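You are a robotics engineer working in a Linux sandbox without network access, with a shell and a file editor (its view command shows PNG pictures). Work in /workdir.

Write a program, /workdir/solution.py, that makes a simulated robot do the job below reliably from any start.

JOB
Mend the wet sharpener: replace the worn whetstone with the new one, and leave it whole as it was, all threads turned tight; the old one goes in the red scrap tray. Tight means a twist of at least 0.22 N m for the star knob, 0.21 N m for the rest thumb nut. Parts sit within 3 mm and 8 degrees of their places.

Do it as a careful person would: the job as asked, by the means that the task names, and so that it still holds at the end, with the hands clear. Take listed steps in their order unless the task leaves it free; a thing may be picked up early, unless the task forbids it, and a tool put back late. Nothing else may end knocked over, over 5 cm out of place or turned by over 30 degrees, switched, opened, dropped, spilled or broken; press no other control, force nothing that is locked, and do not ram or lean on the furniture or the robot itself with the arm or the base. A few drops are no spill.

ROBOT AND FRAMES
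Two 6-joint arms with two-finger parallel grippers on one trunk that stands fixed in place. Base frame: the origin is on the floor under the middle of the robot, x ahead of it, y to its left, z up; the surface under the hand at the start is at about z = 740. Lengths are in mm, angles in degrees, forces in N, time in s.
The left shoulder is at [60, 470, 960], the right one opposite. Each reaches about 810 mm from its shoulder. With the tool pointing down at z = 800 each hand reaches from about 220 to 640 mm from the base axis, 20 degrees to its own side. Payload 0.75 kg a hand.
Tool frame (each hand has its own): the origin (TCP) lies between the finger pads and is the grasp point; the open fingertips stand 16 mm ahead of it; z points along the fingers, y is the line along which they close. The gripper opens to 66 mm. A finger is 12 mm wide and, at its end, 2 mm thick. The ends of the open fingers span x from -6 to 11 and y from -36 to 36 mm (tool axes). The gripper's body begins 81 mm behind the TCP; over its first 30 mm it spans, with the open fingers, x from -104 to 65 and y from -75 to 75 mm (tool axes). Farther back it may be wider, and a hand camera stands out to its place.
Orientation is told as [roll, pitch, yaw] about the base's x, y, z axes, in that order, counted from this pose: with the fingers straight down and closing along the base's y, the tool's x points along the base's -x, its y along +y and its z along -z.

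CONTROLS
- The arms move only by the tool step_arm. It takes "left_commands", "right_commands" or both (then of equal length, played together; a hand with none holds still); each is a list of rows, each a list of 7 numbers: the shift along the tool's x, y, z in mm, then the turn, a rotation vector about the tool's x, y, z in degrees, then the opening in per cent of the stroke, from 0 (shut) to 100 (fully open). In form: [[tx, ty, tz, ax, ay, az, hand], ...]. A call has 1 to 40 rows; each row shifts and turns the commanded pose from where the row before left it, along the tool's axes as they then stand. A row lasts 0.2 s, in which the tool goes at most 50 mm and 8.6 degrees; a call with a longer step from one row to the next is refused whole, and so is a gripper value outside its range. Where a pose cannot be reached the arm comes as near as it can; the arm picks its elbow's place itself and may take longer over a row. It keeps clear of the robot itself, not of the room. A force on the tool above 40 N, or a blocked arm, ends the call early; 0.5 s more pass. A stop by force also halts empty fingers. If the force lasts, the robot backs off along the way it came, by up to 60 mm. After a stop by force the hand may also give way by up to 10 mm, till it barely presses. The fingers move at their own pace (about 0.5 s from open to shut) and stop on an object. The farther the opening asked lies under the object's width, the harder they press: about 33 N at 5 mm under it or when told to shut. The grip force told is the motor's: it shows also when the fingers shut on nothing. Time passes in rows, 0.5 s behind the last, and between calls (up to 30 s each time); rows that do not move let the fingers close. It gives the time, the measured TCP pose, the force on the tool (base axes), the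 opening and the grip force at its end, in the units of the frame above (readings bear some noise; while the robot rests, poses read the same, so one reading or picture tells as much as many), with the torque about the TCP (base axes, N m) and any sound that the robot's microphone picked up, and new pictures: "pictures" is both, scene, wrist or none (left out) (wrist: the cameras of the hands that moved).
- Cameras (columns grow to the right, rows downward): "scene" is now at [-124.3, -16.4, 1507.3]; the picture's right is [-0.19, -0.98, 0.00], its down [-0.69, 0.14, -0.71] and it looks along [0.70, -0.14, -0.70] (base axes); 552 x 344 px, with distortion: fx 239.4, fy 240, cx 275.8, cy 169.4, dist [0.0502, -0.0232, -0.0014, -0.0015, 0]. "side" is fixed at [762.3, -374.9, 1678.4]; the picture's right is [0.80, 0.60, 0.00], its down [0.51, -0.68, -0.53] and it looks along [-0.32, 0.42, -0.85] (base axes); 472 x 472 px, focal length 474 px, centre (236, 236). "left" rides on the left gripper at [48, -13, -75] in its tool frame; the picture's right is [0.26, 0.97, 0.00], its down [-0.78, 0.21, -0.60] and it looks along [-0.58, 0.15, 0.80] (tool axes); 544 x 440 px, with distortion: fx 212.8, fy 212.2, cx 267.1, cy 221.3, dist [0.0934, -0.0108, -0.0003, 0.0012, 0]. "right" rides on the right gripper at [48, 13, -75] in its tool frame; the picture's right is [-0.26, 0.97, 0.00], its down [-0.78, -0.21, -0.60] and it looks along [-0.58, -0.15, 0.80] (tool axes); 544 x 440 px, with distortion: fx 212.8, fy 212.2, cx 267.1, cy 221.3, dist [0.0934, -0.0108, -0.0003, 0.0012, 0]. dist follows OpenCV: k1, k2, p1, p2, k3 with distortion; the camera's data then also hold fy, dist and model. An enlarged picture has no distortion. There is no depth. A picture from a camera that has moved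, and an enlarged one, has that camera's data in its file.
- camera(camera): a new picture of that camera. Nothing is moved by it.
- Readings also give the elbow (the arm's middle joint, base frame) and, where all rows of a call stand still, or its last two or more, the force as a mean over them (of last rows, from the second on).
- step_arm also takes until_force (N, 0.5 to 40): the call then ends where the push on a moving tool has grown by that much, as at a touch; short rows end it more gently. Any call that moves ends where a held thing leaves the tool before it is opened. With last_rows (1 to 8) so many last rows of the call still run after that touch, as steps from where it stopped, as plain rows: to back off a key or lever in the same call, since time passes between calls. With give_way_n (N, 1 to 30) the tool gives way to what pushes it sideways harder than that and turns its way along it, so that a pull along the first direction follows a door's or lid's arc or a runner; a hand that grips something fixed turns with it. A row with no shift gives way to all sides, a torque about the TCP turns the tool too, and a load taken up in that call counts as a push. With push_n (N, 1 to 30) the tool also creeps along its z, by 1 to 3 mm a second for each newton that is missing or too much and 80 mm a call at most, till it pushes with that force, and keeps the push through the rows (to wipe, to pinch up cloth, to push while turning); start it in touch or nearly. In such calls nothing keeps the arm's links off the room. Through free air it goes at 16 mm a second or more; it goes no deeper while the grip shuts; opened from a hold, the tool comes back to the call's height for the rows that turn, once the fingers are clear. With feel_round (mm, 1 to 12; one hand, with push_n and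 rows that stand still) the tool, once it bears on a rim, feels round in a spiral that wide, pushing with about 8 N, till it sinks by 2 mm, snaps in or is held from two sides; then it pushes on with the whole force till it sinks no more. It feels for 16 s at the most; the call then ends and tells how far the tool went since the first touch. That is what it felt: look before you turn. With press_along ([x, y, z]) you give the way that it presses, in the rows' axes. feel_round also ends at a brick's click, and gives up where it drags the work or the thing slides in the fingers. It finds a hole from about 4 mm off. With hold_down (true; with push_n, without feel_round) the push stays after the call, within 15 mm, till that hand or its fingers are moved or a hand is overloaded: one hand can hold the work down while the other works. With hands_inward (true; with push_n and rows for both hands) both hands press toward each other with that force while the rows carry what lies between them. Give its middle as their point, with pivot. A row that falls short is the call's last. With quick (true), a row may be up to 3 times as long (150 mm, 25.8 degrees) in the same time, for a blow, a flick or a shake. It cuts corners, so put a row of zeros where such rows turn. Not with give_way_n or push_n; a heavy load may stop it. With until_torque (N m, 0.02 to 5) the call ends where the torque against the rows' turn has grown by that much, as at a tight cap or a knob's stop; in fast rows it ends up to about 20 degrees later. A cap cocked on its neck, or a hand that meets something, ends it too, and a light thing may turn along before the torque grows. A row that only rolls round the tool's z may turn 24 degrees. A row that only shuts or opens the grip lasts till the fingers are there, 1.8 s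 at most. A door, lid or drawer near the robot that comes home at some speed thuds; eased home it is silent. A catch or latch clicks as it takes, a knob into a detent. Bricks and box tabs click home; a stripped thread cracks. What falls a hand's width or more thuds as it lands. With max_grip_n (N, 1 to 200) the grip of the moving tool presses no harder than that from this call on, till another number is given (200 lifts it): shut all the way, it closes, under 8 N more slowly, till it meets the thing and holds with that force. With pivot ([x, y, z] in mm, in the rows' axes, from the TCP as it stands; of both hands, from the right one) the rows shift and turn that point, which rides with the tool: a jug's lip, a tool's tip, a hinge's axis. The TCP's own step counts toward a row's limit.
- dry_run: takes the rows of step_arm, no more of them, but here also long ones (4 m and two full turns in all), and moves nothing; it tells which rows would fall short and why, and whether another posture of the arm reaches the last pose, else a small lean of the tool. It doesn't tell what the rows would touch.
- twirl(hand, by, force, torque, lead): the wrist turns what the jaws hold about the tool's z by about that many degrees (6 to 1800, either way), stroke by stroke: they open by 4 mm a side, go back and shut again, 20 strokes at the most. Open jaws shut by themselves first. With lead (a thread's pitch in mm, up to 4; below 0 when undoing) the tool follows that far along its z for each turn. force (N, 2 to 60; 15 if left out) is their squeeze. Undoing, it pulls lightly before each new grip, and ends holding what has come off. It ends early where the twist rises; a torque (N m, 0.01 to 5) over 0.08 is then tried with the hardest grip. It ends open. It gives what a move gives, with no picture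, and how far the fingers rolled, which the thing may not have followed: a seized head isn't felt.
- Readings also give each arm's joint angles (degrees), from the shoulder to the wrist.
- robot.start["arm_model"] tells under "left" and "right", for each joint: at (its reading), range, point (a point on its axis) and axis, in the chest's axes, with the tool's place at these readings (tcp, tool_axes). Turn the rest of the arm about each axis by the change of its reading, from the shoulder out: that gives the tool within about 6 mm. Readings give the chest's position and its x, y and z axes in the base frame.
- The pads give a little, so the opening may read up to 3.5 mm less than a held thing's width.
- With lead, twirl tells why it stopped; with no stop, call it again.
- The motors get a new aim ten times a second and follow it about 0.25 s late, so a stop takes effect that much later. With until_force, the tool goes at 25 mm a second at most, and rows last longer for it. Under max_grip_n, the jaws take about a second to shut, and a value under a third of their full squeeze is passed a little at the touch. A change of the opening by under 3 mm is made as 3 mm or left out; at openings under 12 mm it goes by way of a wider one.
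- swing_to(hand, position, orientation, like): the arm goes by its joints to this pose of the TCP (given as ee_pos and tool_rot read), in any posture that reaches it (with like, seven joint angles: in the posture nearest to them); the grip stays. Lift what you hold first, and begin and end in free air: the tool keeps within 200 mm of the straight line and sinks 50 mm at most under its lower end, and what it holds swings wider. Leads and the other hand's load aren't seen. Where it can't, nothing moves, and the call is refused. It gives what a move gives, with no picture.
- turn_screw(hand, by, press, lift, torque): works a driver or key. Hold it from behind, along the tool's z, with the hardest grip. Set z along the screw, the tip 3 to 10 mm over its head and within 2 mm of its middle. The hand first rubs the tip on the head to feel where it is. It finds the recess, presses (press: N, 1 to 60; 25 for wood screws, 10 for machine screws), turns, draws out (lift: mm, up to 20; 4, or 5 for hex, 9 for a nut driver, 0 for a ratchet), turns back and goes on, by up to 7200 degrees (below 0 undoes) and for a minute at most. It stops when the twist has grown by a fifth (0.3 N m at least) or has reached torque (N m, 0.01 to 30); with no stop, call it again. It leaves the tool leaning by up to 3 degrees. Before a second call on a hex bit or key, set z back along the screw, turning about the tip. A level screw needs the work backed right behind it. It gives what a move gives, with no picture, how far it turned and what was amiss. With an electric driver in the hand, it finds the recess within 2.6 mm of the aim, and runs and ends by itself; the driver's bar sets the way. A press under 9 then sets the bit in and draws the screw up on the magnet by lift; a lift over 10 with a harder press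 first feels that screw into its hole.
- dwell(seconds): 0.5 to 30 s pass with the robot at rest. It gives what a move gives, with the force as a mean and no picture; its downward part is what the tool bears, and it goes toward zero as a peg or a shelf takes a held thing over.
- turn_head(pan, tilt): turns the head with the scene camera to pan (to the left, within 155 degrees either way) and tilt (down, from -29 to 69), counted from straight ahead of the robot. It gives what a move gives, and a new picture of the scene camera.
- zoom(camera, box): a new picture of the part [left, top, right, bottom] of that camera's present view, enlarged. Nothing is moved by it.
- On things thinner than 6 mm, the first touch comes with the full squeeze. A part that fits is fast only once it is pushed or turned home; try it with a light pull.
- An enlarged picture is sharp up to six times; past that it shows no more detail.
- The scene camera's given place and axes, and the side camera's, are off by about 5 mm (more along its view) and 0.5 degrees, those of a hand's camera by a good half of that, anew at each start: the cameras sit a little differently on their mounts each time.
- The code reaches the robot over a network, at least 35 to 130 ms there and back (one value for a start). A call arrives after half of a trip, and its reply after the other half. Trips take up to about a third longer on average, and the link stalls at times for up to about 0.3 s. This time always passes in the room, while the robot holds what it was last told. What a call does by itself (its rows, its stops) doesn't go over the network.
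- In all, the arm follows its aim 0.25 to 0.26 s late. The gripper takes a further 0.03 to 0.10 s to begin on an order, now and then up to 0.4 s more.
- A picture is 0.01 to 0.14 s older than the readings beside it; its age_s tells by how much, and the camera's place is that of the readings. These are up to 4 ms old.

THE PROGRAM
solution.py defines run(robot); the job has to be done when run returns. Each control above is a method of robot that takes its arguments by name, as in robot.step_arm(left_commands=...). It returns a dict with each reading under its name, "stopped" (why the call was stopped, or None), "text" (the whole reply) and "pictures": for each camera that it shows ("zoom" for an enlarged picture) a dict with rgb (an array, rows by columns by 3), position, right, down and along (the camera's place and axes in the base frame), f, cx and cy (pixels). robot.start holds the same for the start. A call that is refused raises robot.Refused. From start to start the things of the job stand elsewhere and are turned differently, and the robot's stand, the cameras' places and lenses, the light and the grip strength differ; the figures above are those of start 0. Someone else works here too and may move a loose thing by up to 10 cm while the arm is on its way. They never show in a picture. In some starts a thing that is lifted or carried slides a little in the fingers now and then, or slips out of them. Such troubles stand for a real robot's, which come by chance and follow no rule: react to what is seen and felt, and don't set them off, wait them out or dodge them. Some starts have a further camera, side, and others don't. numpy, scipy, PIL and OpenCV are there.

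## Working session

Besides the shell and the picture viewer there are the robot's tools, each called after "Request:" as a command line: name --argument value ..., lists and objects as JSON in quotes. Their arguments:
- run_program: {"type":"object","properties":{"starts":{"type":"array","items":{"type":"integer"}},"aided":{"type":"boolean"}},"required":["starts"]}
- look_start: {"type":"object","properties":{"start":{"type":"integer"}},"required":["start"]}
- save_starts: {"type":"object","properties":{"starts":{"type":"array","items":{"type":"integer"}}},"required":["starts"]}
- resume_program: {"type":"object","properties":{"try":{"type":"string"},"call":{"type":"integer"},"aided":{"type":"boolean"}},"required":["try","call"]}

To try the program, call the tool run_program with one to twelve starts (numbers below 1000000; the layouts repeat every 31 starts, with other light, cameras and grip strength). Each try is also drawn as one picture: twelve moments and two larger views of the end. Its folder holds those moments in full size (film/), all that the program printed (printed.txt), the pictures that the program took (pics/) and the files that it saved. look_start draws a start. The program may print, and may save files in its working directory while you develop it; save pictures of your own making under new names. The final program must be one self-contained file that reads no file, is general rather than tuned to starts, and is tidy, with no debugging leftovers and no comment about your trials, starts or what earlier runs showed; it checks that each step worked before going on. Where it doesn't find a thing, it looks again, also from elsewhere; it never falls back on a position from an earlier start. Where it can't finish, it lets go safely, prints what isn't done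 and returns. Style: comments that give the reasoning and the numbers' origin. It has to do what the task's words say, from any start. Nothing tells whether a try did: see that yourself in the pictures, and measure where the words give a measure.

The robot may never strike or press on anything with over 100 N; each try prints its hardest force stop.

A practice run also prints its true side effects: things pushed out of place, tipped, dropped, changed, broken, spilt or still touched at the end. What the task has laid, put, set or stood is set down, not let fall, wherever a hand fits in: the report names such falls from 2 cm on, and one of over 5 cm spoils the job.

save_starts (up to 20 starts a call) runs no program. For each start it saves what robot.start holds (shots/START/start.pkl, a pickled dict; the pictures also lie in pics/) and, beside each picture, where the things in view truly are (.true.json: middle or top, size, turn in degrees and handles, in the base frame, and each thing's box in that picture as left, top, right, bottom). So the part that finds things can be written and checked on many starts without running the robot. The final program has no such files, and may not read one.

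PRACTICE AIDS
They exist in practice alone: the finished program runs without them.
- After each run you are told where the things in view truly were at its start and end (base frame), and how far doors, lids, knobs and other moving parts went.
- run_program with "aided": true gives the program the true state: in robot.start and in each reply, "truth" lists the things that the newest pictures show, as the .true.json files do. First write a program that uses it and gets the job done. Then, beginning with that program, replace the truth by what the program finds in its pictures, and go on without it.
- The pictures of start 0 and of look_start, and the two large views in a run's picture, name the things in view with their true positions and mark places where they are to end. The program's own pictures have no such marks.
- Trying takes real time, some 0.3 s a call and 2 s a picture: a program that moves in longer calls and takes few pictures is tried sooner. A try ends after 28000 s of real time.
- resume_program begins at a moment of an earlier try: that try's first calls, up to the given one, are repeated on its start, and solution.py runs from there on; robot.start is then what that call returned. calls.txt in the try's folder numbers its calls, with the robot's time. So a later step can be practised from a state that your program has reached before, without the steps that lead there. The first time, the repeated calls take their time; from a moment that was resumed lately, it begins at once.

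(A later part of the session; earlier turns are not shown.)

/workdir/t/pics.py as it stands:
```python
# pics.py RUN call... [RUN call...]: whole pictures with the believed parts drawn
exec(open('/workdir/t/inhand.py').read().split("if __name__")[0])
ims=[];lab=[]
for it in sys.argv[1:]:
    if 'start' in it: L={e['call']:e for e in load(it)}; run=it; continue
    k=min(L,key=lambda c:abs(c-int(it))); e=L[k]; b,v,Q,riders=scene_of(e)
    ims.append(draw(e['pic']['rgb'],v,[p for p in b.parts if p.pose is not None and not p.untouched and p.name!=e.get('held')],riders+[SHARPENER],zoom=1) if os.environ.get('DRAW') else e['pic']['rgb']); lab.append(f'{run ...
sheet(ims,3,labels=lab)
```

```bash
cd /workdir; export OMP_NUM_THREADS=1; python3 t/pics.py 036_start136 48 50 1099 1108 1117 1139 && echo ok; cat t/inhand.py | head -40; cat src/3_vision.py
```

```text
ok
# true place of held parts in the (believed) tool frame against the pose believed at the grip
exec(open('/workdir/t/common.py').read())
NAMES={'drip feeder':'drip feeder','left thumb nut':'rest thumb nut','right thumb nut':'rest thumb nut','tool rest':'tool rest','star knob':'star knob','stone flange':'stone flange','worn stone':'worn whetstone','new stone':'new whetstone','scrap tray':'red scrap tray'}
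P={p.name:p for p in Bench(None).parts}
def centre(part): return np.array([-22 if 'feeder' in part.name else 0,0,part.height/2])
def truth(e,part,pose):
    T=[t for t in e['truth'] if t['name']==NAMES[part.name] and 'centre' in t]
    if not T: return None,None
    c=apply(pose,centre(part)); t=min(T,key=lambda t:length(t['centre']-e['origin']-c)); return t['centre']-e['origin'],t
if __name__=='__main__':
  for run in sys.argv[1:]:
    first=None; out=[]
    for e in load(run):
        if not e.get('held'): first=None; continue
        p=P[e['held']]
        new=first is None
        if new: first=e['inhand']
        c,t=truth(e,p,e['tool']@e['inhand'])
        if c is None: continue
        true=apply(inverse(e['tool']),c); d=true-apply(first,centre(p)); f=apply(e.get('inhand2',e['inhand']),centre(p))-true
        if new: out.append(f"{e['call']} {p.name[:12]:12s} true-grip {d.round(1)} tilt {t['tilt']} fit-true {f.round(1)}")
    print(run); print('  '+'\n  '.join(out))
# --------------------------------------------------------------------------------------- vision

# move: the rigid correction of the bodies; share, count: the edge points that found an edge in
# the picture; covariance: of the correction.
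Match = namedtuple("Match", "move share count covariance")


class View:
    """A picture with its camera. told is the camera's pose in the base frame as the robot gives
    it; pose is the best knowledge of it."""

    def __init__(self, picture):
        # The power lifts the shadows, in which the hand's own work mostly lies.
        rgb = (np.ascontiguousarray(picture["rgb"], np.float32) / 255) ** 0.7
        self.lab = cv2.cvtColor(cv2.GaussianBlur(rgb, (0, 0), 0.7), cv2.COLOR_RGB2Lab)
        self.size = np.array(rgb.shape[1::-1])
        self.focal = np.array([picture["f"], picture.get("fy", picture["f"])])
        self.centre = np.array([picture["cx"], picture["cy"]]) - 0.5    # counts from pixel middles
        self.distortion = picture.get("dist", np.zeros(5))
        u, _, v = np.linalg.svd(np.transpose([picture[k] for k in ("right", "down", "along")]))
        self.pose = self.told = frame(u @ v, picture["position"])

    @property
    def eye(self):
        return self.pose[:3, 3]

    def pixel_size(self, point):
        return length(point - self.eye) / self.focal[0]

    def project(self, points):
        local = (points - self.eye) @ self.pose[:3, :3]
        depth = np.maximum(local[..., 2], 1e-3)
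        x, y = local[..., 0] / depth, local[..., 1] / depth
        square = np.minimum(x * x + y * y, 4.0)     # the lens polynomial folds back farther out
        k1, k2, p1, p2, k3 = self.distortion
        radial = 1 + square * (k1 + square * (k2 + square * k3))
        u = x * radial + 2 * p1 * x * y + p2 * (square + 2 * x * x)
        v = y * radial + 2 * p2 * x * y + p1 * (square + 2 * y * y)
        return np.stack([u, v], -1) * self.focal + self.centre

    def shows(self, points):
        pixels = self.project(points)
        ahead = unit(points - self.eye) @ self.pose[:3, 2] > 0.45
        return ahead & ((pixels > 3) & (pixels < self.size - 4)).all(-1)

    def coloured(self, points, colour):
        """For each row of points, the share that shows the colour."""
        lab = sample(self.lab, self.project(points))
        return ((colour.low < lab) & (lab < colour.high)).all(-1).mean(-1)

    def gradients(self, blur):
        """The colour step across and down the picture, scaled to the height of a sharp edge."""
        lab = cv2.GaussianBlur(self.lab, (0, 0), blur)
        return [cv2.Sobel(lab, -1, *order) / 8 * 2.5 * blur for order in ((1, 0), (0, 1))]


def hidden(eye, points, bodies, grow, short):
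    """Which points lie behind the bodies, were these larger by grow. The last stretch (short) of
    each line of sight is left out, so that a thing doesn't hide what it merely touches."""
    sights = points - eye - short * unit(points - eye)
    result = np.zeros(len(points), bool)
    for body in bodies:
        local_eye, local_sights = apply(inverse(body.pose), eye), sights @ body.pose[:3, :3]
        for shape in body.shapes:
            result |= shape.hides(local_eye, local_sights, grow)
    return result


class Outline:
    """Points on the edges that the bodies show to a camera, some pixels (spacing) apart, each
    with its tone and with the outward normal of its edge in the picture. With others given, it
    holds only the points that are in the picture and not behind those."""

    def __init__(self, view, bodies, others=None, spacing=4.0):
        rows = [np.zeros((0, 12))]
        for body in bodies:
            eye, R = apply(inverse(body.pose), view.eye), body.pose[:3, :3]
            for shape in body.shapes:
                step = spacing * view.pixel_size(apply(body.pose, shape.middle))
                rows += [np.hstack([apply(body.pose, e[:, :3]), e[:, 3:6] @ R.T, e[:, 6:9] @ R.T,
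                                    e[:, 9:]]) for e in shape.edges(eye, step)]
        rows = np.vstack(rows)
        if others is not None:
            rows = rows[view.shows(rows[:, :3])]
            rows = rows[~hidden(view.eye, rows[:, :3], others, 0.7, 5)]
        rows = rows[~hidden(view.eye, rows[:, :3], bodies, -0.25, 0.3)]
        self.points, along, outward, self.tones = np.split(rows, 4, axis=1)
        self.pixels = view.project(self.points)
        self.tangents = unit(view.project(self.points + 0.1 * along) - self.pixels)
        normals = self.tangents[:, ::-1] * (1, -1)
        outward = view.project(self.points + 0.1 * outward) - self.pixels
        self.normals = normals * np.where((outward * normals).sum(1) < 0, -1, 1)[:, None]

    def contrast(self, steps):
        """How well the colour steps from outside to inside agree with the points' tones."""
        toned = np.maximum((steps * self.tones).sum(-1), 0)
        return np.where(self.tones.any(1), toned, length(steps))

    def nearby_edges(self, view, reach):
        """The four strongest edges within reach (pixels) of each point: their distance along the
        normal, and a weight that is a half for a step of 6 in Lab. Steps under 2.5 are grain."""
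        distances = np.arange(-reach - 2, reach + 2.1, 0.5)
        line = self.pixels + distances[:, None, None] * self.normals
        colours = np.mean([sample(view.lab, line + aside * self.tangents)
                           for aside in (-1.2, 0, 1.2)], 0)
        profile = self.contrast(colours[:-4] - colours[4:]).T
        before, middle, after = profile[:, :-2], profile[:, 1:-1], profile[:, 2:]
        height = np.where((middle > before) & (middle >= after) & (middle > 2.5), middle, 0)
        bend = np.minimum(before - 2 * middle + after, -1e-6)
        peak = np.where(height > 0, distances[3:-3] + 0.25 * (before - after) / bend, 0)
        best = np.argsort(-height, 1)[:, :4]
        peak, height = np.take_along_axis(peak, best, 1), np.take_along_axis(height, best, 1)
        return peak, height / (height + 6)

    def sway(self, view, pivot):
        """How far each point moves along its normal per mm of shift and per degree of turn."""
        shifts = np.transpose([((view.project(self.points + 0.01 * axis) - self.pixels)
                                * self.normals).sum(1) / 0.01 for axis in np.eye(3)])
        return np.hstack([shifts, np.radians(np.cross(self.points - pivot, shifts))])

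    def scores(self, view, gradients, placings):
        """For each placing of all the points: how well the picture's edges run through them."""
        right, below = (sample(g, view.project(placings), cv2.BORDER_CONSTANT) for g in gradients)
        across = -right * self.normals[:, :1] - below * self.normals[:, 1:]
        along = length(right * self.tangents[:, :1] + below * self.tangents[:, 1:])
        # An edge of any tone is met by chance more often, so it counts half.
        strength = self.contrast(across) * np.where(self.tones.any(1), 1, 0.5)
        strength = np.maximum(strength - along, 0)
        # Edges that run alike say the same, so each direction counts as much as any other.
        weights = 1 / (np.abs(self.normals @ self.normals.T) ** 16).sum(1)
        return strength / (strength + 8) @ weights / weights.sum()


def sample(image, pixels, border=cv2.BORDER_REPLICATE):
    pixels = np.clip(pixels, -9, 9999).astype(np.float32)
    return cv2.remap(image, pixels[..., 0], pixels[..., 1], cv2.INTER_LINEAR, borderMode=border)


def match(view, bodies, others, pivot, covariance, reaches, move=np.eye(4)):
    """Move the bodies, as far as the covariance (of shift and turn about the pivot) makes likely,
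    so that their outline lies on the picture's edges. Each point pulls toward the edges near it,
    ever more narrowly, so that shadows and strange edges lose their hold."""
    # Blur and glints make a thing look larger or smaller by half a pixel or so. This is a seventh
    # unknown, so that it isn't taken for distance.
    prior = np.linalg.inv(block_diag(covariance, 0.5 ** 2))
    for reach in reaches:
        outline = Outline(view, [body.moved(move) for body in bodies], others)
        if len(outline.points) < 8:
            return Match(np.eye(4), 0, 0, covariance)
        distances, weights = outline.nearby_edges(view, reach)
        sway = np.column_stack([outline.sway(view, apply(move, pivot)), np.ones(len(weights))])
        change, pull_home = np.zeros(7), -prior[:, :6] @ offset(move, np.eye(4), pivot)
        for width in np.geomspace(reach / 2, 0.7, 7):
            near = weights * np.exp(-0.5 * ((distances - (sway @ change)[:, None]) / width) ** 2)
            # 0.15 stands for "none of these edges"; neighbours err alike, so four count as one.
            near /= (near.sum(1, keepdims=True) + 0.15) * 4 * width ** 2
            information = sway.T * near.sum(1) @ sway + prior
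            change = np.linalg.solve(information, sway.T @ (near * distances).sum(1) + pull_home)
        move = shifted(move, change[:6], apply(move, pivot))
    found = ((np.abs(distances - (sway @ change)[:, None]) < 1.2) & (weights > 0)).any(1)
    return Match(move, found.mean(), found.sum(), np.linalg.inv(information)[:6, :6])


def best_moves(view, bodies, others, moves, blur):
    """Of the given rigid moves, the eight that lay the bodies' outline best on the picture, best
    first. Moves that lay it within 7 pixels of a better one lead to the same match."""
    outline = Outline(view, bodies, others, spacing=6)
    if len(moves) == 1 or not len(outline.points):
        return [np.eye(4)]
    moves, best = np.array(moves), []
    placings = outline.points @ moves[:, :3, :3].transpose(0, 2, 1) + moves[:, None, :3, 3]
    scores, pixels = outline.scores(view, view.gradients(blur), placings), view.project(placings)
    while len(best) < 8 and scores.max() >= 0:
        best.append(moves[scores.argmax()])
        scores[length(pixels - pixels[scores.argmax()]).max(1) < 7] = -1
    return best


def fit(view, body, others, moves, covariance, reaches=(6, 3)):
    """The body's pose and its match, starting from the best of the given moves. A later start
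    has to end better than an earlier one by more points than chance would give it."""
    found = None
    for start in best_moves(view, [body], others, moves, 1.5):
        trial = match(view, [body], others, body.pose[:3, 3], covariance, reaches, start)
        if found is None or trial.count > found.count + 3:
            found = trial
    return found.move @ body.pose, found


def aim_camera(view, bodies, others, span, covariance):
    """Correct the view's pose by bodies whose places are known. The camera may be turned by up
    to span degrees from where it is believed to point."""
    if span:
        sweep = spaced(-span, span, span / 7)
        turns = lattice(sweep, sweep, sweep[3:-3:2]) @ view.pose[:3, :3].T
        moves = [shifted(np.eye(4), np.r_[ORIGIN, vector], view.eye) for vector in turns]
        view.pose = inverse(best_moves(view, bodies, others, moves, 2.2)[0]) @ view.pose
    found = match(view, bodies, others, view.eye, covariance, (8, 4, 3) if span else (6, 3))
    view.pose = inverse(found.move) @ view.pose
    return found


def likely_poses(view, shapes, centre, span, turns, sift=lambda turned, places: places):
    """The best few poses for the shapes within span (in x and y) of the centre, best first. They
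    lie as in one of the turns; sift tells at which of the places, and how high, they could."""
    pixel, gradients, found = view.pixel_size(centre), view.gradients(1.4), []
    # The outline changes with the line of sight, so the area is split in tiles of 60 pixels.
    tiles = np.ceil(np.multiply(span, (2, 2)) / (60 * pixel))
    half = span / tiles
    shifts = lattice(*(spaced(-h, h, 2.5 * pixel) for h in half), [0])
    for tile in lattice(*((2 * np.arange(n) + 1 - n) * h for n, h in zip(tiles, half)), [0]):
        here = []
        for turned in turns if view.shows(centre + tile + shifts).any() else ():
            places = sift(turned, centre + tile + shifts)
            if not len(places):
                continue
            middle = np.median(places, 0)
            outline = Outline(view, [Body(shapes, at(*middle) @ turned)], spacing=5)
            scores = outline.scores(view, gradients, outline.points + (places - middle)[:, None])
            here.append((-scores.max(), at(*places[scores.argmax()]) @ turned))
        found += sorted(here, key=first)[:3]        # so that one busy spot doesn't crowd out all
    return [pose for _, pose in sorted(found, key=first)[:15]]
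```

View /workdir/v/a.png

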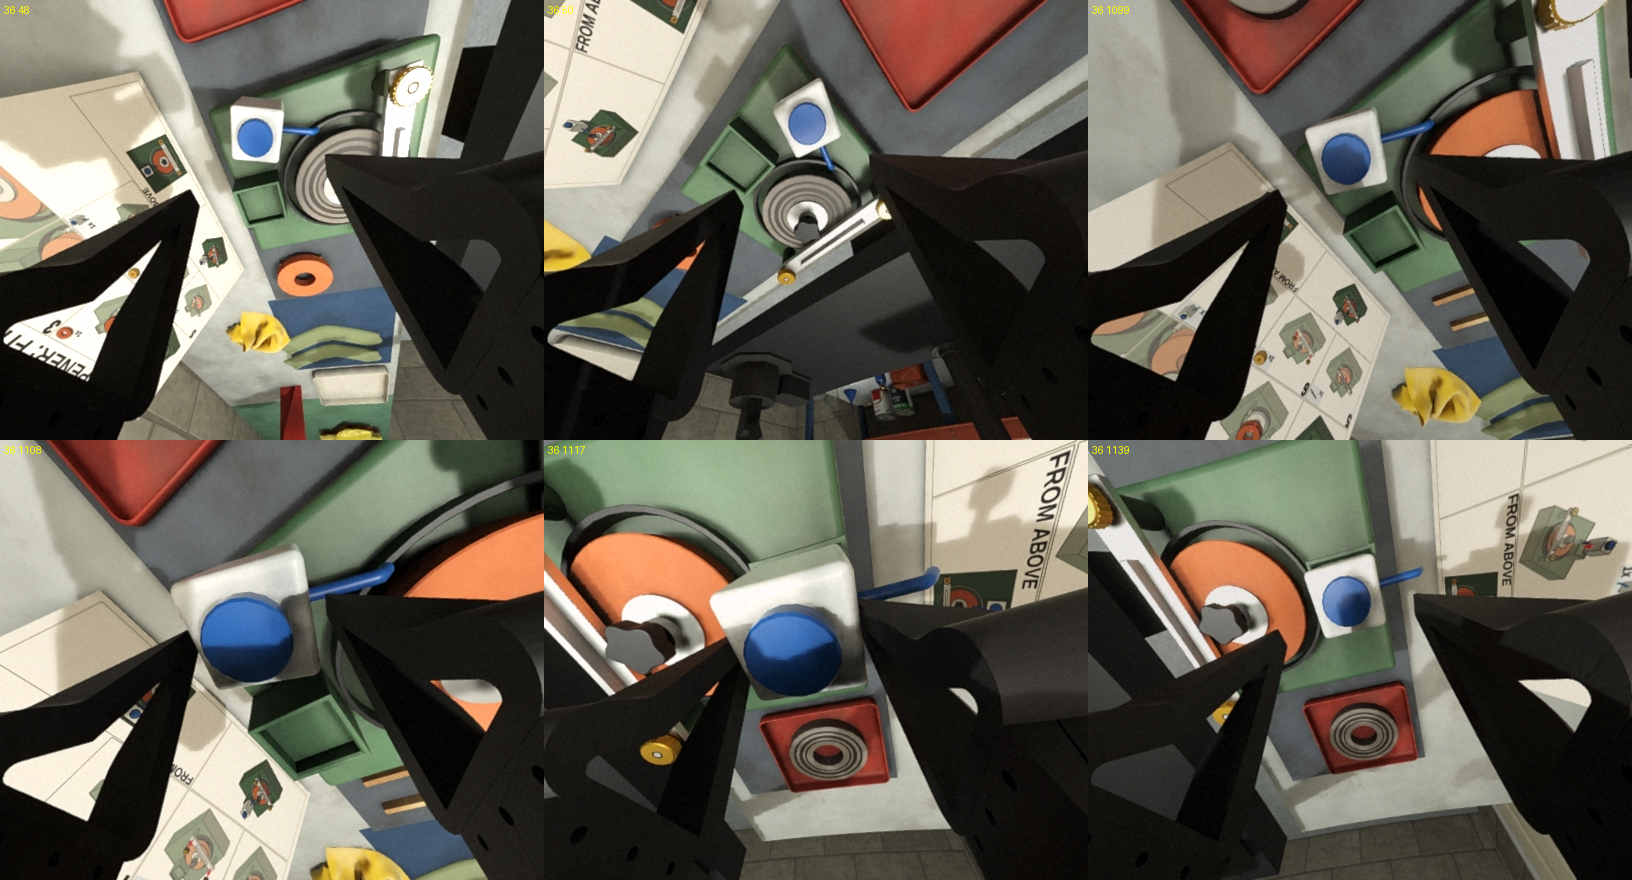

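```bash
cd /workdir; export OMP_NUM_THREADS=1; grep -v -e "look " -e settle -e " roll " -e slide runs/036_start127/dbg.txt | awk '$1>=369' | cut -c1-260 | head -90
```

```text
 369 DROPPED star knob [ 76.53  53.85 173.17] 18 27
 371 !!! Trying to take off the star knob: forced drop.
 375   travel [ 63.  82. 253.] tilt 10 yaw -60 miss [-0.82  1.17 -1.49  0.3   0.51 -0.02] bias [ 0.08  0.1   0.04  0.05  0.2  -0.  ] play [ 0.06  0.07  0.02 -0.09 -0.06  0.09]
 376   cands star knob cpu 1 [(31, 0.95, [107.0, 89.0, 74.0], 3)] TRUE [([110.0, 87.0, 85.0], 180)]
 377   travel [107.  88. 147.] tilt 0 yaw -120 miss [-2.63  0.27 -0.92  0.15  0.35  0.01] bias [ 0.05  0.16 -0.04  0.04  0.19 -0.05] play [ 0.05  0.06 -0.02 -0.09 -0.06  0.08]
 378   cands star knob cpu 2 [(47, 0.86, [110.0, 88.0, 97.0], 178), (29, 0.68, [119.0, 97.0, 99.0], 135), (29, 1.0, [111.0, 88.0, 71.0], 2)] TRUE [([110.0, 87.0, 85.0], 180)]
 378   seen star knob 0.86 55.0 [109.78  87.53  97.32] err [0.1 0.3 1.8] yaw -120.2/112.0 tilt 1.8/180
 378   plan star knob cpu 0 lie [-0. -0. -1.] ('left', array([ 0.06, -0.64, -0.77]), array([-0.64,  0.  ,  0.77]))
 380   travel [110.  93. 130.] tilt 40 yaw -84 miss [-0.87  0.47 -0.45  0.   -0.13 -0.3 ] bias [ 0.06  0.1  -0.06  0.08  0.22  0.06] play [ 0.05  0.04 -0.01 -0.1  -0.06  0.09]
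 381   seen star knob 0.9 70 [110.3   86.99  95.81] err [ 0.4 -0.1  0.3] yaw 94.5/112.0 tilt 0.9/180
 385   cands star knob cpu 2 [(56, 0.87, [110.0, 87.0, 96.0], 177), (19, 0.48, [110.0, 96.0, 73.0], 1), (11, 0.42, [101.0, 92.0, 76.0], 22)] TRUE [([110.0, 87.0, 85.0], 180)]
 385   seen star knob 0.78 72 [110.34  86.89  95.96] err [ 0.4 -0.3  0.5] yaw 94.1/112.0 tilt 1.3/180
 389   took star knob 32.4 32.8 [-4.57  0.    3.41]
 393   travel [-100.   96.  110.] tilt 50 yaw -180 miss [ 1.24 -0.85 -1.17 -0.59 -0.13  0.6 ] bias [ 0.05  0.01  0.05  0.16  0.2  -0.56] play [ 0.06  0.03 -0.04 -0.11 -0.11  0.07]
 394   held star knob 0.76 67 [-0.73  0.2  -0.15 -0.01 -0.17 -0.62]  err [-0.  -0.4 -0.3] yaw -13.3/-1.0 tilt 89.7/90
 396 TEXT left hand out of reach, approached as far as the arm can: row 1 (row 1: the arm would meet the robot's body; short by 3.0 mm and 0.0 degrees)
 396 !!! Trying to take off the star knob: out of reach.
 398   travel [110.  93. 109.] tilt 40 yaw -86 miss [ 0.29 -0.06  0.45 -0.19 -0.15 -0.27] bias [0.03 0.05 0.14 0.07 0.11 0.01] play [ 0.03  0.02 -0.04 -0.11 -0.12  0.08]
 399   held star knob 0.73 64 [-0.01 -0.12  0.   -0.09 -0.85  1.14]  err [ 0.6 -0.3  0.3] yaw 93.6/112.0 tilt 1.0/180
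 408   seen star knob 0.88 70 [110.05  87.69  95.81] err [ 1.1 -0.4  0.3] yaw 94.7/112.0 tilt 0.9/180
 410   travel [ 95. 113. 253.] tilt 10 yaw -60 miss [-0.64 -0.63  0.67  0.27 -0.27  0.37] bias [-0.01  0.04  0.16  0.3   0.04 -0.44] play [ 0.06  0.05 -0.05 -0.04 -0.12  0.07]
 411   cands star knob cpu 1 [(35, 0.97, [108.0, 90.0, 74.0], 0), (19, 0.71, [210.0, 97.0, 51.0], 2)] TRUE [([109.0, 88.0, 85.0], 180)]
 412   travel [108.  90. 147.] tilt 0 yaw -60 miss [ 0.16 -1.66  0.66 -0.59 -0.01 -0.35] bias [-0.    0.07  0.2  -0.06  0.14 -0.17] play [ 0.06  0.05 -0.05 -0.05 -0.1   0.07]
 413   cands star knob cpu 3 [(52, 0.84, [109.0, 88.0, 97.0], 178), (28, 0.98, [109.0, 89.0, 71.0], 2), (23, 0.65, [117.0, 95.0, 79.0], 46)] TRUE [([109.0, 88.0, 85.0], 180)]
 413   seen star knob 0.84 61.67 [109.4   88.07  96.96] err [0.7 0.2 1.5] yaw -122.0/112.0 tilt 1.6/180
 413   plan star knob cpu 1 lie [-0. -0. -1.] ('left', array([ 0.05, -0.64, -0.77]), array([-0.64,  0.  ,  0.77]))
 415   travel [110.  94. 129.] tilt 40 yaw -86 miss [ 0.42 -0.23 -0.54  0.08  0.04  0.07] bias [-0.02  0.01  0.12 -0.2   0.15  0.18] play [ 0.06  0.05 -0.03 -0.03 -0.09  0.09]
 416   seen star knob 0.88 69 [109.9   88.02  95.99] err [ 1.  -0.1  0.5] yaw 94.7/112.0 tilt 0.8/180
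 420   cands star knob cpu 3 [(56, 0.87, [110.0, 88.0, 96.0], 177), (13, 0.39, [98.0, 94.0, 82.0], 47), (11, 0.42, [100.0, 97.0, 76.0], 23)] TRUE [([109.0, 88.0, 85.0], 180)]
 420   seen star knob 0.76 70 [109.99  87.48  95.94] err [ 1.1 -0.7  0.4] yaw 94.6/112.0 tilt 1.2/180
 423   took star knob 32.4 33.0 [-4.39  0.    3.59]
 427   travel [-100.   96.  110.] tilt 50 yaw -180 miss [-0.13 -1.12  1.68 -0.41 -0.05  0.12] bias [-0.16 -0.01  0.33 -0.33 -0.    0.09] play [ 0.07  0.04 -0.03 -0.07 -0.11  0.1 ]
 428   held star knob 0.73 64 [-0.    0.27  0.04  0.03 -0.07 -0.61]  err [ 0.1 -0.1 -1.2] yaw -55.9/0.0 tilt 89.8/90
 430 TEXT left hand out of reach, approached as far as the arm can: row 2 (row 2: the arm would meet the robot's body; short by 3.0 mm and 0.0 degrees)
 430 !!! Trying to take off the star knob: out of reach.
 432   travel [109.  93. 110.] tilt 40 yaw -86 miss [ 0.6  -1.21  0.    0.    0.04 -0.1 ] bias [-0.11 -0.02  0.36 -0.22 -0.02 -0.1 ] play [ 0.09  0.03 -0.06 -0.08 -0.12  0.09]
 433   held star knob 0.76 67 [ 0.11 -0.15 -0.04 -0.17 -0.96  1.02]  err [ 1.2 -1.2 -0.6] yaw 94.2/113.0 tilt 1.1/180
 442   seen star knob 0.93 75 [110.82  88.47  95.86] err [ 0.9 -0.6  0.4] yaw 95.7/113.0 tilt 0.8/180
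 444   travel [ 82.  88. 253.] tilt 10 yaw 180 miss [ 0.76  1.22  1.18  0.11 -0.03 -0.02] bias [-0.06 -0.    0.38 -0.11 -0.12  0.1 ] play [ 0.02  0.04 -0.04 -0.08 -0.11  0.03]
 445   cands star knob cpu 3 [(11, 0.53, [72.0, 48.0, 106.0], 89), (11, 0.51, [64.0, 58.0, 107.0], 88), (8, 0.44, [57.0, 55.0, 114.0], 178)] TRUE [([110.0, 89.0, 85.0], 180)]
 446   travel [ 63.  43. 163.] tilt 0 yaw -120 miss [ 0.78 -0.98  1.5  -0.3   0.12  0.29] bias [-0.03  0.04  0.38 -0.23 -0.18  0.13] play [ 0.02  0.06 -0.04 -0.03 -0.12  0.05]
 447   cands star knob cpu 4 [(16, 0.54, [65.0, 33.0, 95.0], 2), (14, 0.47, [82.0, 20.0, 118.0], 90), (14, 0.49, [79.0, 48.0, 107.0], 86)] TRUE [([110.0, 89.0, 85.0], 180)]
 447   UNSEEN star knob 0.54 29.0 [64.96 32.7  94.88] err [-45.5 -56.2  20.4] yaw 25.7/113.0 tilt 2.4/180 BAD
 448   travel [-157.  443.  289.] tilt 4 yaw -3 miss [ 1.75  2.01 -1.16 -0.44  0.6  -0.27] bias [ 0.11 -0.89  0.55 -0.28 -0.15  0.46] play [ 0.03  0.05 -0.05 -0.04 -0.11  0.04]
 449   cands star knob cpu 1 [(34, 0.9, [102.0, 86.0, 75.0], 0)] TRUE [([110.0, 89.0, 85.0], 180)]
 450   cands star knob cpu 6 [(12, 0.55, [-52.0, -59.0, 92.0], 1), (12, 0.5, [-73.0, -35.0, 91.0], 0), (11, 0.48, [-119.0, -81.0, 15.0], 88)] TRUE [([110.0, 89.0, 85.0], 180)]
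 451   travel [102.  86. 147.] tilt 0 yaw 180 miss [ 0.02 -2.54  6.39 -0.51 -0.71  0.01] bias [-0.05 -0.38  0.53 -0.24 -0.08  0.23] play [ 0.03  0.02 -0.04 -0.04 -0.1   0.03]
 452   cands star knob cpu 4 [(58, 0.96, [110.0, 89.0, 96.0], 179), (31, 0.68, [120.0, 96.0, 80.0], 5), (22, 0.54, [109.0, 92.0, 101.0], 133)] TRUE [([110.0, 89.0, 85.0], 180)]
 452   seen star knob 0.96 60.83 [110.35  88.55  96.38] err [ 0.6 -0.4  0.9] yaw -120.6/113.0 tilt 1.2/180
 452   plan star knob cpu 0 lie [-0. -0. -1.] ('left', array([ 0.06, -0.64, -0.77]), array([-0.64,  0.  ,  0.77]))
 454   travel [110.  94. 129.] tilt 40 yaw -85 miss [ 0.68  0.08  1.11  0.25 -0.27 -0.24] bias [-0.1  -0.33  0.48 -0.01  0.02  0.1 ] play [ 0.03  0.03 -0.04 -0.05 -0.09  0.03]
 455   seen star knob 0.85 70 [110.76  88.62  95.94] err [ 0.8 -0.5  0.4] yaw 96.1/113.0 tilt 0.6/180
 459   cands star knob cpu 2 [(56, 0.87, [111.0, 88.0, 96.0], 177), (31, 0.55, [111.0, 99.0, 75.0], 3), (16, 0.5, [102.0, 100.0, 76.0], 21)] TRUE [([110.0, 89.0, 85.0], 180)]
 459   seen star knob 0.76 68 [110.83  88.23  96.06] err [ 0.9 -1.   0.6] yaw 95.6/113.0 tilt 1.1/180
 462   took star knob 32.4 33.4 [-4.2   0.    2.62]
 466   travel [-100.   96.  109.] tilt 50 yaw 179 miss [-0.38 -2.34  0.89 -0.36 -0.04 -0.11] bias [-0.17 -0.34  0.46 -0.1   0.09 -0.09] play [ 0.03 -0.01 -0.04 -0.08 -0.05  0.02]
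 467   held star knob 0.69 61 [ 0.06  0.17  0.13 -0.05 -0.07 -0.15]  err [ 0.3  0.1 -0.6] yaw -124.9/0.0 tilt 89.7/89
 469 TEXT left hand out of reach, approached as far as the arm can: row 1 (row 1: the arm would meet the robot's body; short by 6.0 mm and 1.0 degrees)
 469 !!! Trying to take off the star knob: out of reach.
 471   travel [110.  93. 110.] tilt 40 yaw -85 miss [ 1.16 -0.64 -0.8   0.04 -0.13 -0.11] bias [-0.15 -0.28  0.38 -0.03  0.42 -0.19] play [ 0.02 -0.02 -0.1  -0.08 -0.03  0.02]
 472   held star knob 0.67 59 [-1.19 -0.29 -0.13  0.08  0.03  1.26]  err [0.6 1.3 0.6] yaw 94.8/113.0 tilt 0.7/178
 481   seen star knob 0.94 75 [113.74  85.48  96.  ] err [ 0.8 -0.6  0.5] yaw 97.0/115.0 tilt 0.9/180
 483   travel [114. 143. 245.] tilt 20 yaw -90 miss [-1.09  0.94 -0.69  0.41 -0.11 -0.09] bias [-0.14 -0.26  0.38  0.11  0.33 -0.25] play [ 0.04  0.01 -0.12 -0.03 -0.03 -0.01]
 484   cands star knob cpu 1 [(27, 0.94, [113.0, 90.0, 74.0], 1), (7, 0.4, [28.0, 77.0, 91.0], 0)] TRUE [([113.0, 86.0, 85.0], 180)]
 485   travel [ 95.  79. 143.] tilt 20 yaw -150 miss [-0.24  0.86 -0.32  0.14  0.57  0.06] bias [-0.07 -0.23  0.36 -0.06  0.13  0.18] play [ 0.03  0.03 -0.12 -0.04 -0.07  0.02]
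 486   cands star knob cpu 2 [(53, 0.99, [113.0, 85.0, 94.0], 180), (27, 0.82, [108.0, 77.0, 79.0], 46), (19, 0.96, [111.0, 81.0, 74.0], 19)] TRUE [([113.0, 86.0, 85.0], 180)]
 486   seen star knob 0.99 53.8 [113.45  85.4   94.23] err [ 0.4 -0.6 -1.3] yaw 177.0/115.0 tilt 0.2/180
 486   plan star knob cpu 0 lie [ 0. -0. -1.] ('left', array([ 0.2 , -0.74, -0.64]), array([-0.77,  0.  ,  0.64]))
 489   travel [111.  95. 122.] tilt 50 yaw 105 miss [ 0.06  0.35  0.49  0.32 -0.22 -0.07] bias [-0.02 -0.24  0.31  0.18  0.21 -0.05] play [ 0.04  0.   -0.12 -0.06 -0.08  0.04]
 490   cands star knob cpu 1 [] TRUE [([113.0, 86.0, 85.0], 180)]
 492   travel [ 63.  56. 245.] tilt 20 yaw -150 miss [-0.64 -0.75 -4.14  0.22  0.55 -0.01] bias [-0.04 -0.34  0.33  0.03  0.16  0.03] play [ 0.05 -0.04 -0.12 -0.07 -0.08  0.04]
 493   cands star knob cpu 1 [(38, 1.0, [112.0, 85.0, 75.0], 0), (20, 0.72, [45.0, -6.0, 105.0], 2)] TRUE [([113.0, 86.0, 85.0], 180)]
 494   travel [112. 106. 143.] tilt 20 yaw -90 miss [-0.17 -1.04  2.48 -0.33 -0.1   0.01] bias [-0.04 -0.29  0.33 -0.16  0.15  0.05] play [ 0.04 -0.05 -0.12 -0.05 -0.09  0.03]
 495   cands star knob cpu 4 [(44, 0.88, [114.0, 86.0, 96.0], 178), (18, 0.56, [119.0, 83.0, 91.0], 90), (17, 0.51, [119.0, 90.0, 100.0], 138)] TRUE [([113.0, 86.0, 85.0], 180)]
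 495   seen star knob 0.88 49.81 [113.52  85.9   96.  ] err [ 0.6 -0.5  0.5] yaw -119.7/115.0 tilt 2.2/180
 495   plan star knob cpu 0 lie [-0. -0. -1.] ('left', array([ 0.08, -0.76, -0.64]), array([-0.77,  0.  ,  0.64]))
 498   travel [113.  95. 124.] tilt 50 yaw 96 miss [ 1.   -0.32  0.67 -0.11  0.    0.13] bias [-0.05 -0.32  0.55  0.35  0.04 -0.09] play [ 0.04 -0.06 -0.12 -0.04 -0.09  0.03]
 499   cands star knob cpu 1 [] TRUE [([113.0, 86.0, 85.0], 180)]
 500   travel [ 71. 159. 233.] tilt 30 yaw -60 miss [-0.1  -1.1   1.13 -0.37 -0.22 -0.08] bias [-0.05 -0.24  0.43  0.1   0.08  0.02] play [ 0.05 -0.05 -0.11 -0.09 -0.07  0.04]
 501   cands star knob cpu 1 [(30, 0.89, [110.0, 91.0, 74.0], 2), (13, 0.55, [114.0, 84.0, 76.0], 2)] TRUE [([113.0, 86.0, 85.0], 180)]
 502   travel [110.  90. 147.] tilt 0 yaw -120 miss [ 1.15 -0.05  0.76  0.01 -0.14 -0.04] bias [-0.04 -0.28  0.46  0.16  0.04  0.06] play [ 0.05 -0.05 -0.08 -0.09 -0.07  0.05]
 503   cands star knob cpu 4 [(51, 0.88, [113.0, 86.0, 97.0], 177), (26, 1.0, [114.0, 88.0, 71.0], 1), (26, 0.76, [119.0, 91.0, 75.0], 21)] TRUE [([113.0, 86.0, 85.0], 180)]
 503   seen star knob 0.88 58.33 [112.95  86.28  97.48] err [0.4 0.1 2. ] yaw -117.8/115.0 tilt 2.6/180
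 503   plan star knob cpu 1 lie [-0. -0. -1.] ('left', array([ 0.11, -0.76, -0.64]), array([-0.77,  0.  ,  0.64]))
 506   travel [112.  96. 126.] tilt 50 yaw 98 miss [ 0.21  0.17 -1.01  0.03  0.24  0.11] bias [-0.04 -0.36  0.43  0.21 -0.   -0.01] play [ 0.05 -0.04 -0.08 -0.1  -0.07  0.03]
 508   travel [ 40. 128. 233.] tilt 30 yaw -30 miss [-0.56  0.62 -1.32  0.07  0.22  0.12] bias [-0.02 -0.37  0.38  0.18 -0.03 -0.05] play [ 0.04 -0.04 -0.08 -0.1  -0.07  0.03]
 509   cands star knob cpu 1 [(26, 0.82, [107.0, 89.0, 74.0], 4), (21, 0.7, [115.0, 85.0, 75.0], 3)] TRUE [([113.0, 86.0, 85.0], 180)]
 510   travel [ 89.  98. 143.] tilt 20 yaw -30 miss [-0.24 -0.84  1.29 -0.16  0.24  0.25] bias [-0.04 -0.35  0.5   0.08 -0.18 -0.14] play [ 0.04 -0.04 -0.05 -0.07 -0.02  0.02]
 511   cands star knob cpu 4 [(50, 0.94, [113.0, 86.0, 96.0], 178), (21, 0.68, [119.0, 81.0, 89.0], 90), (20, 0.58, [119.0, 90.0, 100.0], 135)] TRUE [([113.0, 86.0, 85.0], 180)]
 511   seen star knob 0.94 53.13 [113.43  85.69  96.4 ] err [ 0.9 -0.4  0.9] yaw -118.4/115.0 tilt 2.4/180
```

```bash
cd /workdir; export OMP_NUM_THREADS=1; python3 t/pics.py 036_start124 378 532 036_start133 426 036_start127 380 036_start121 450 036_start128 704 && echo ok
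```

```text
ok
```

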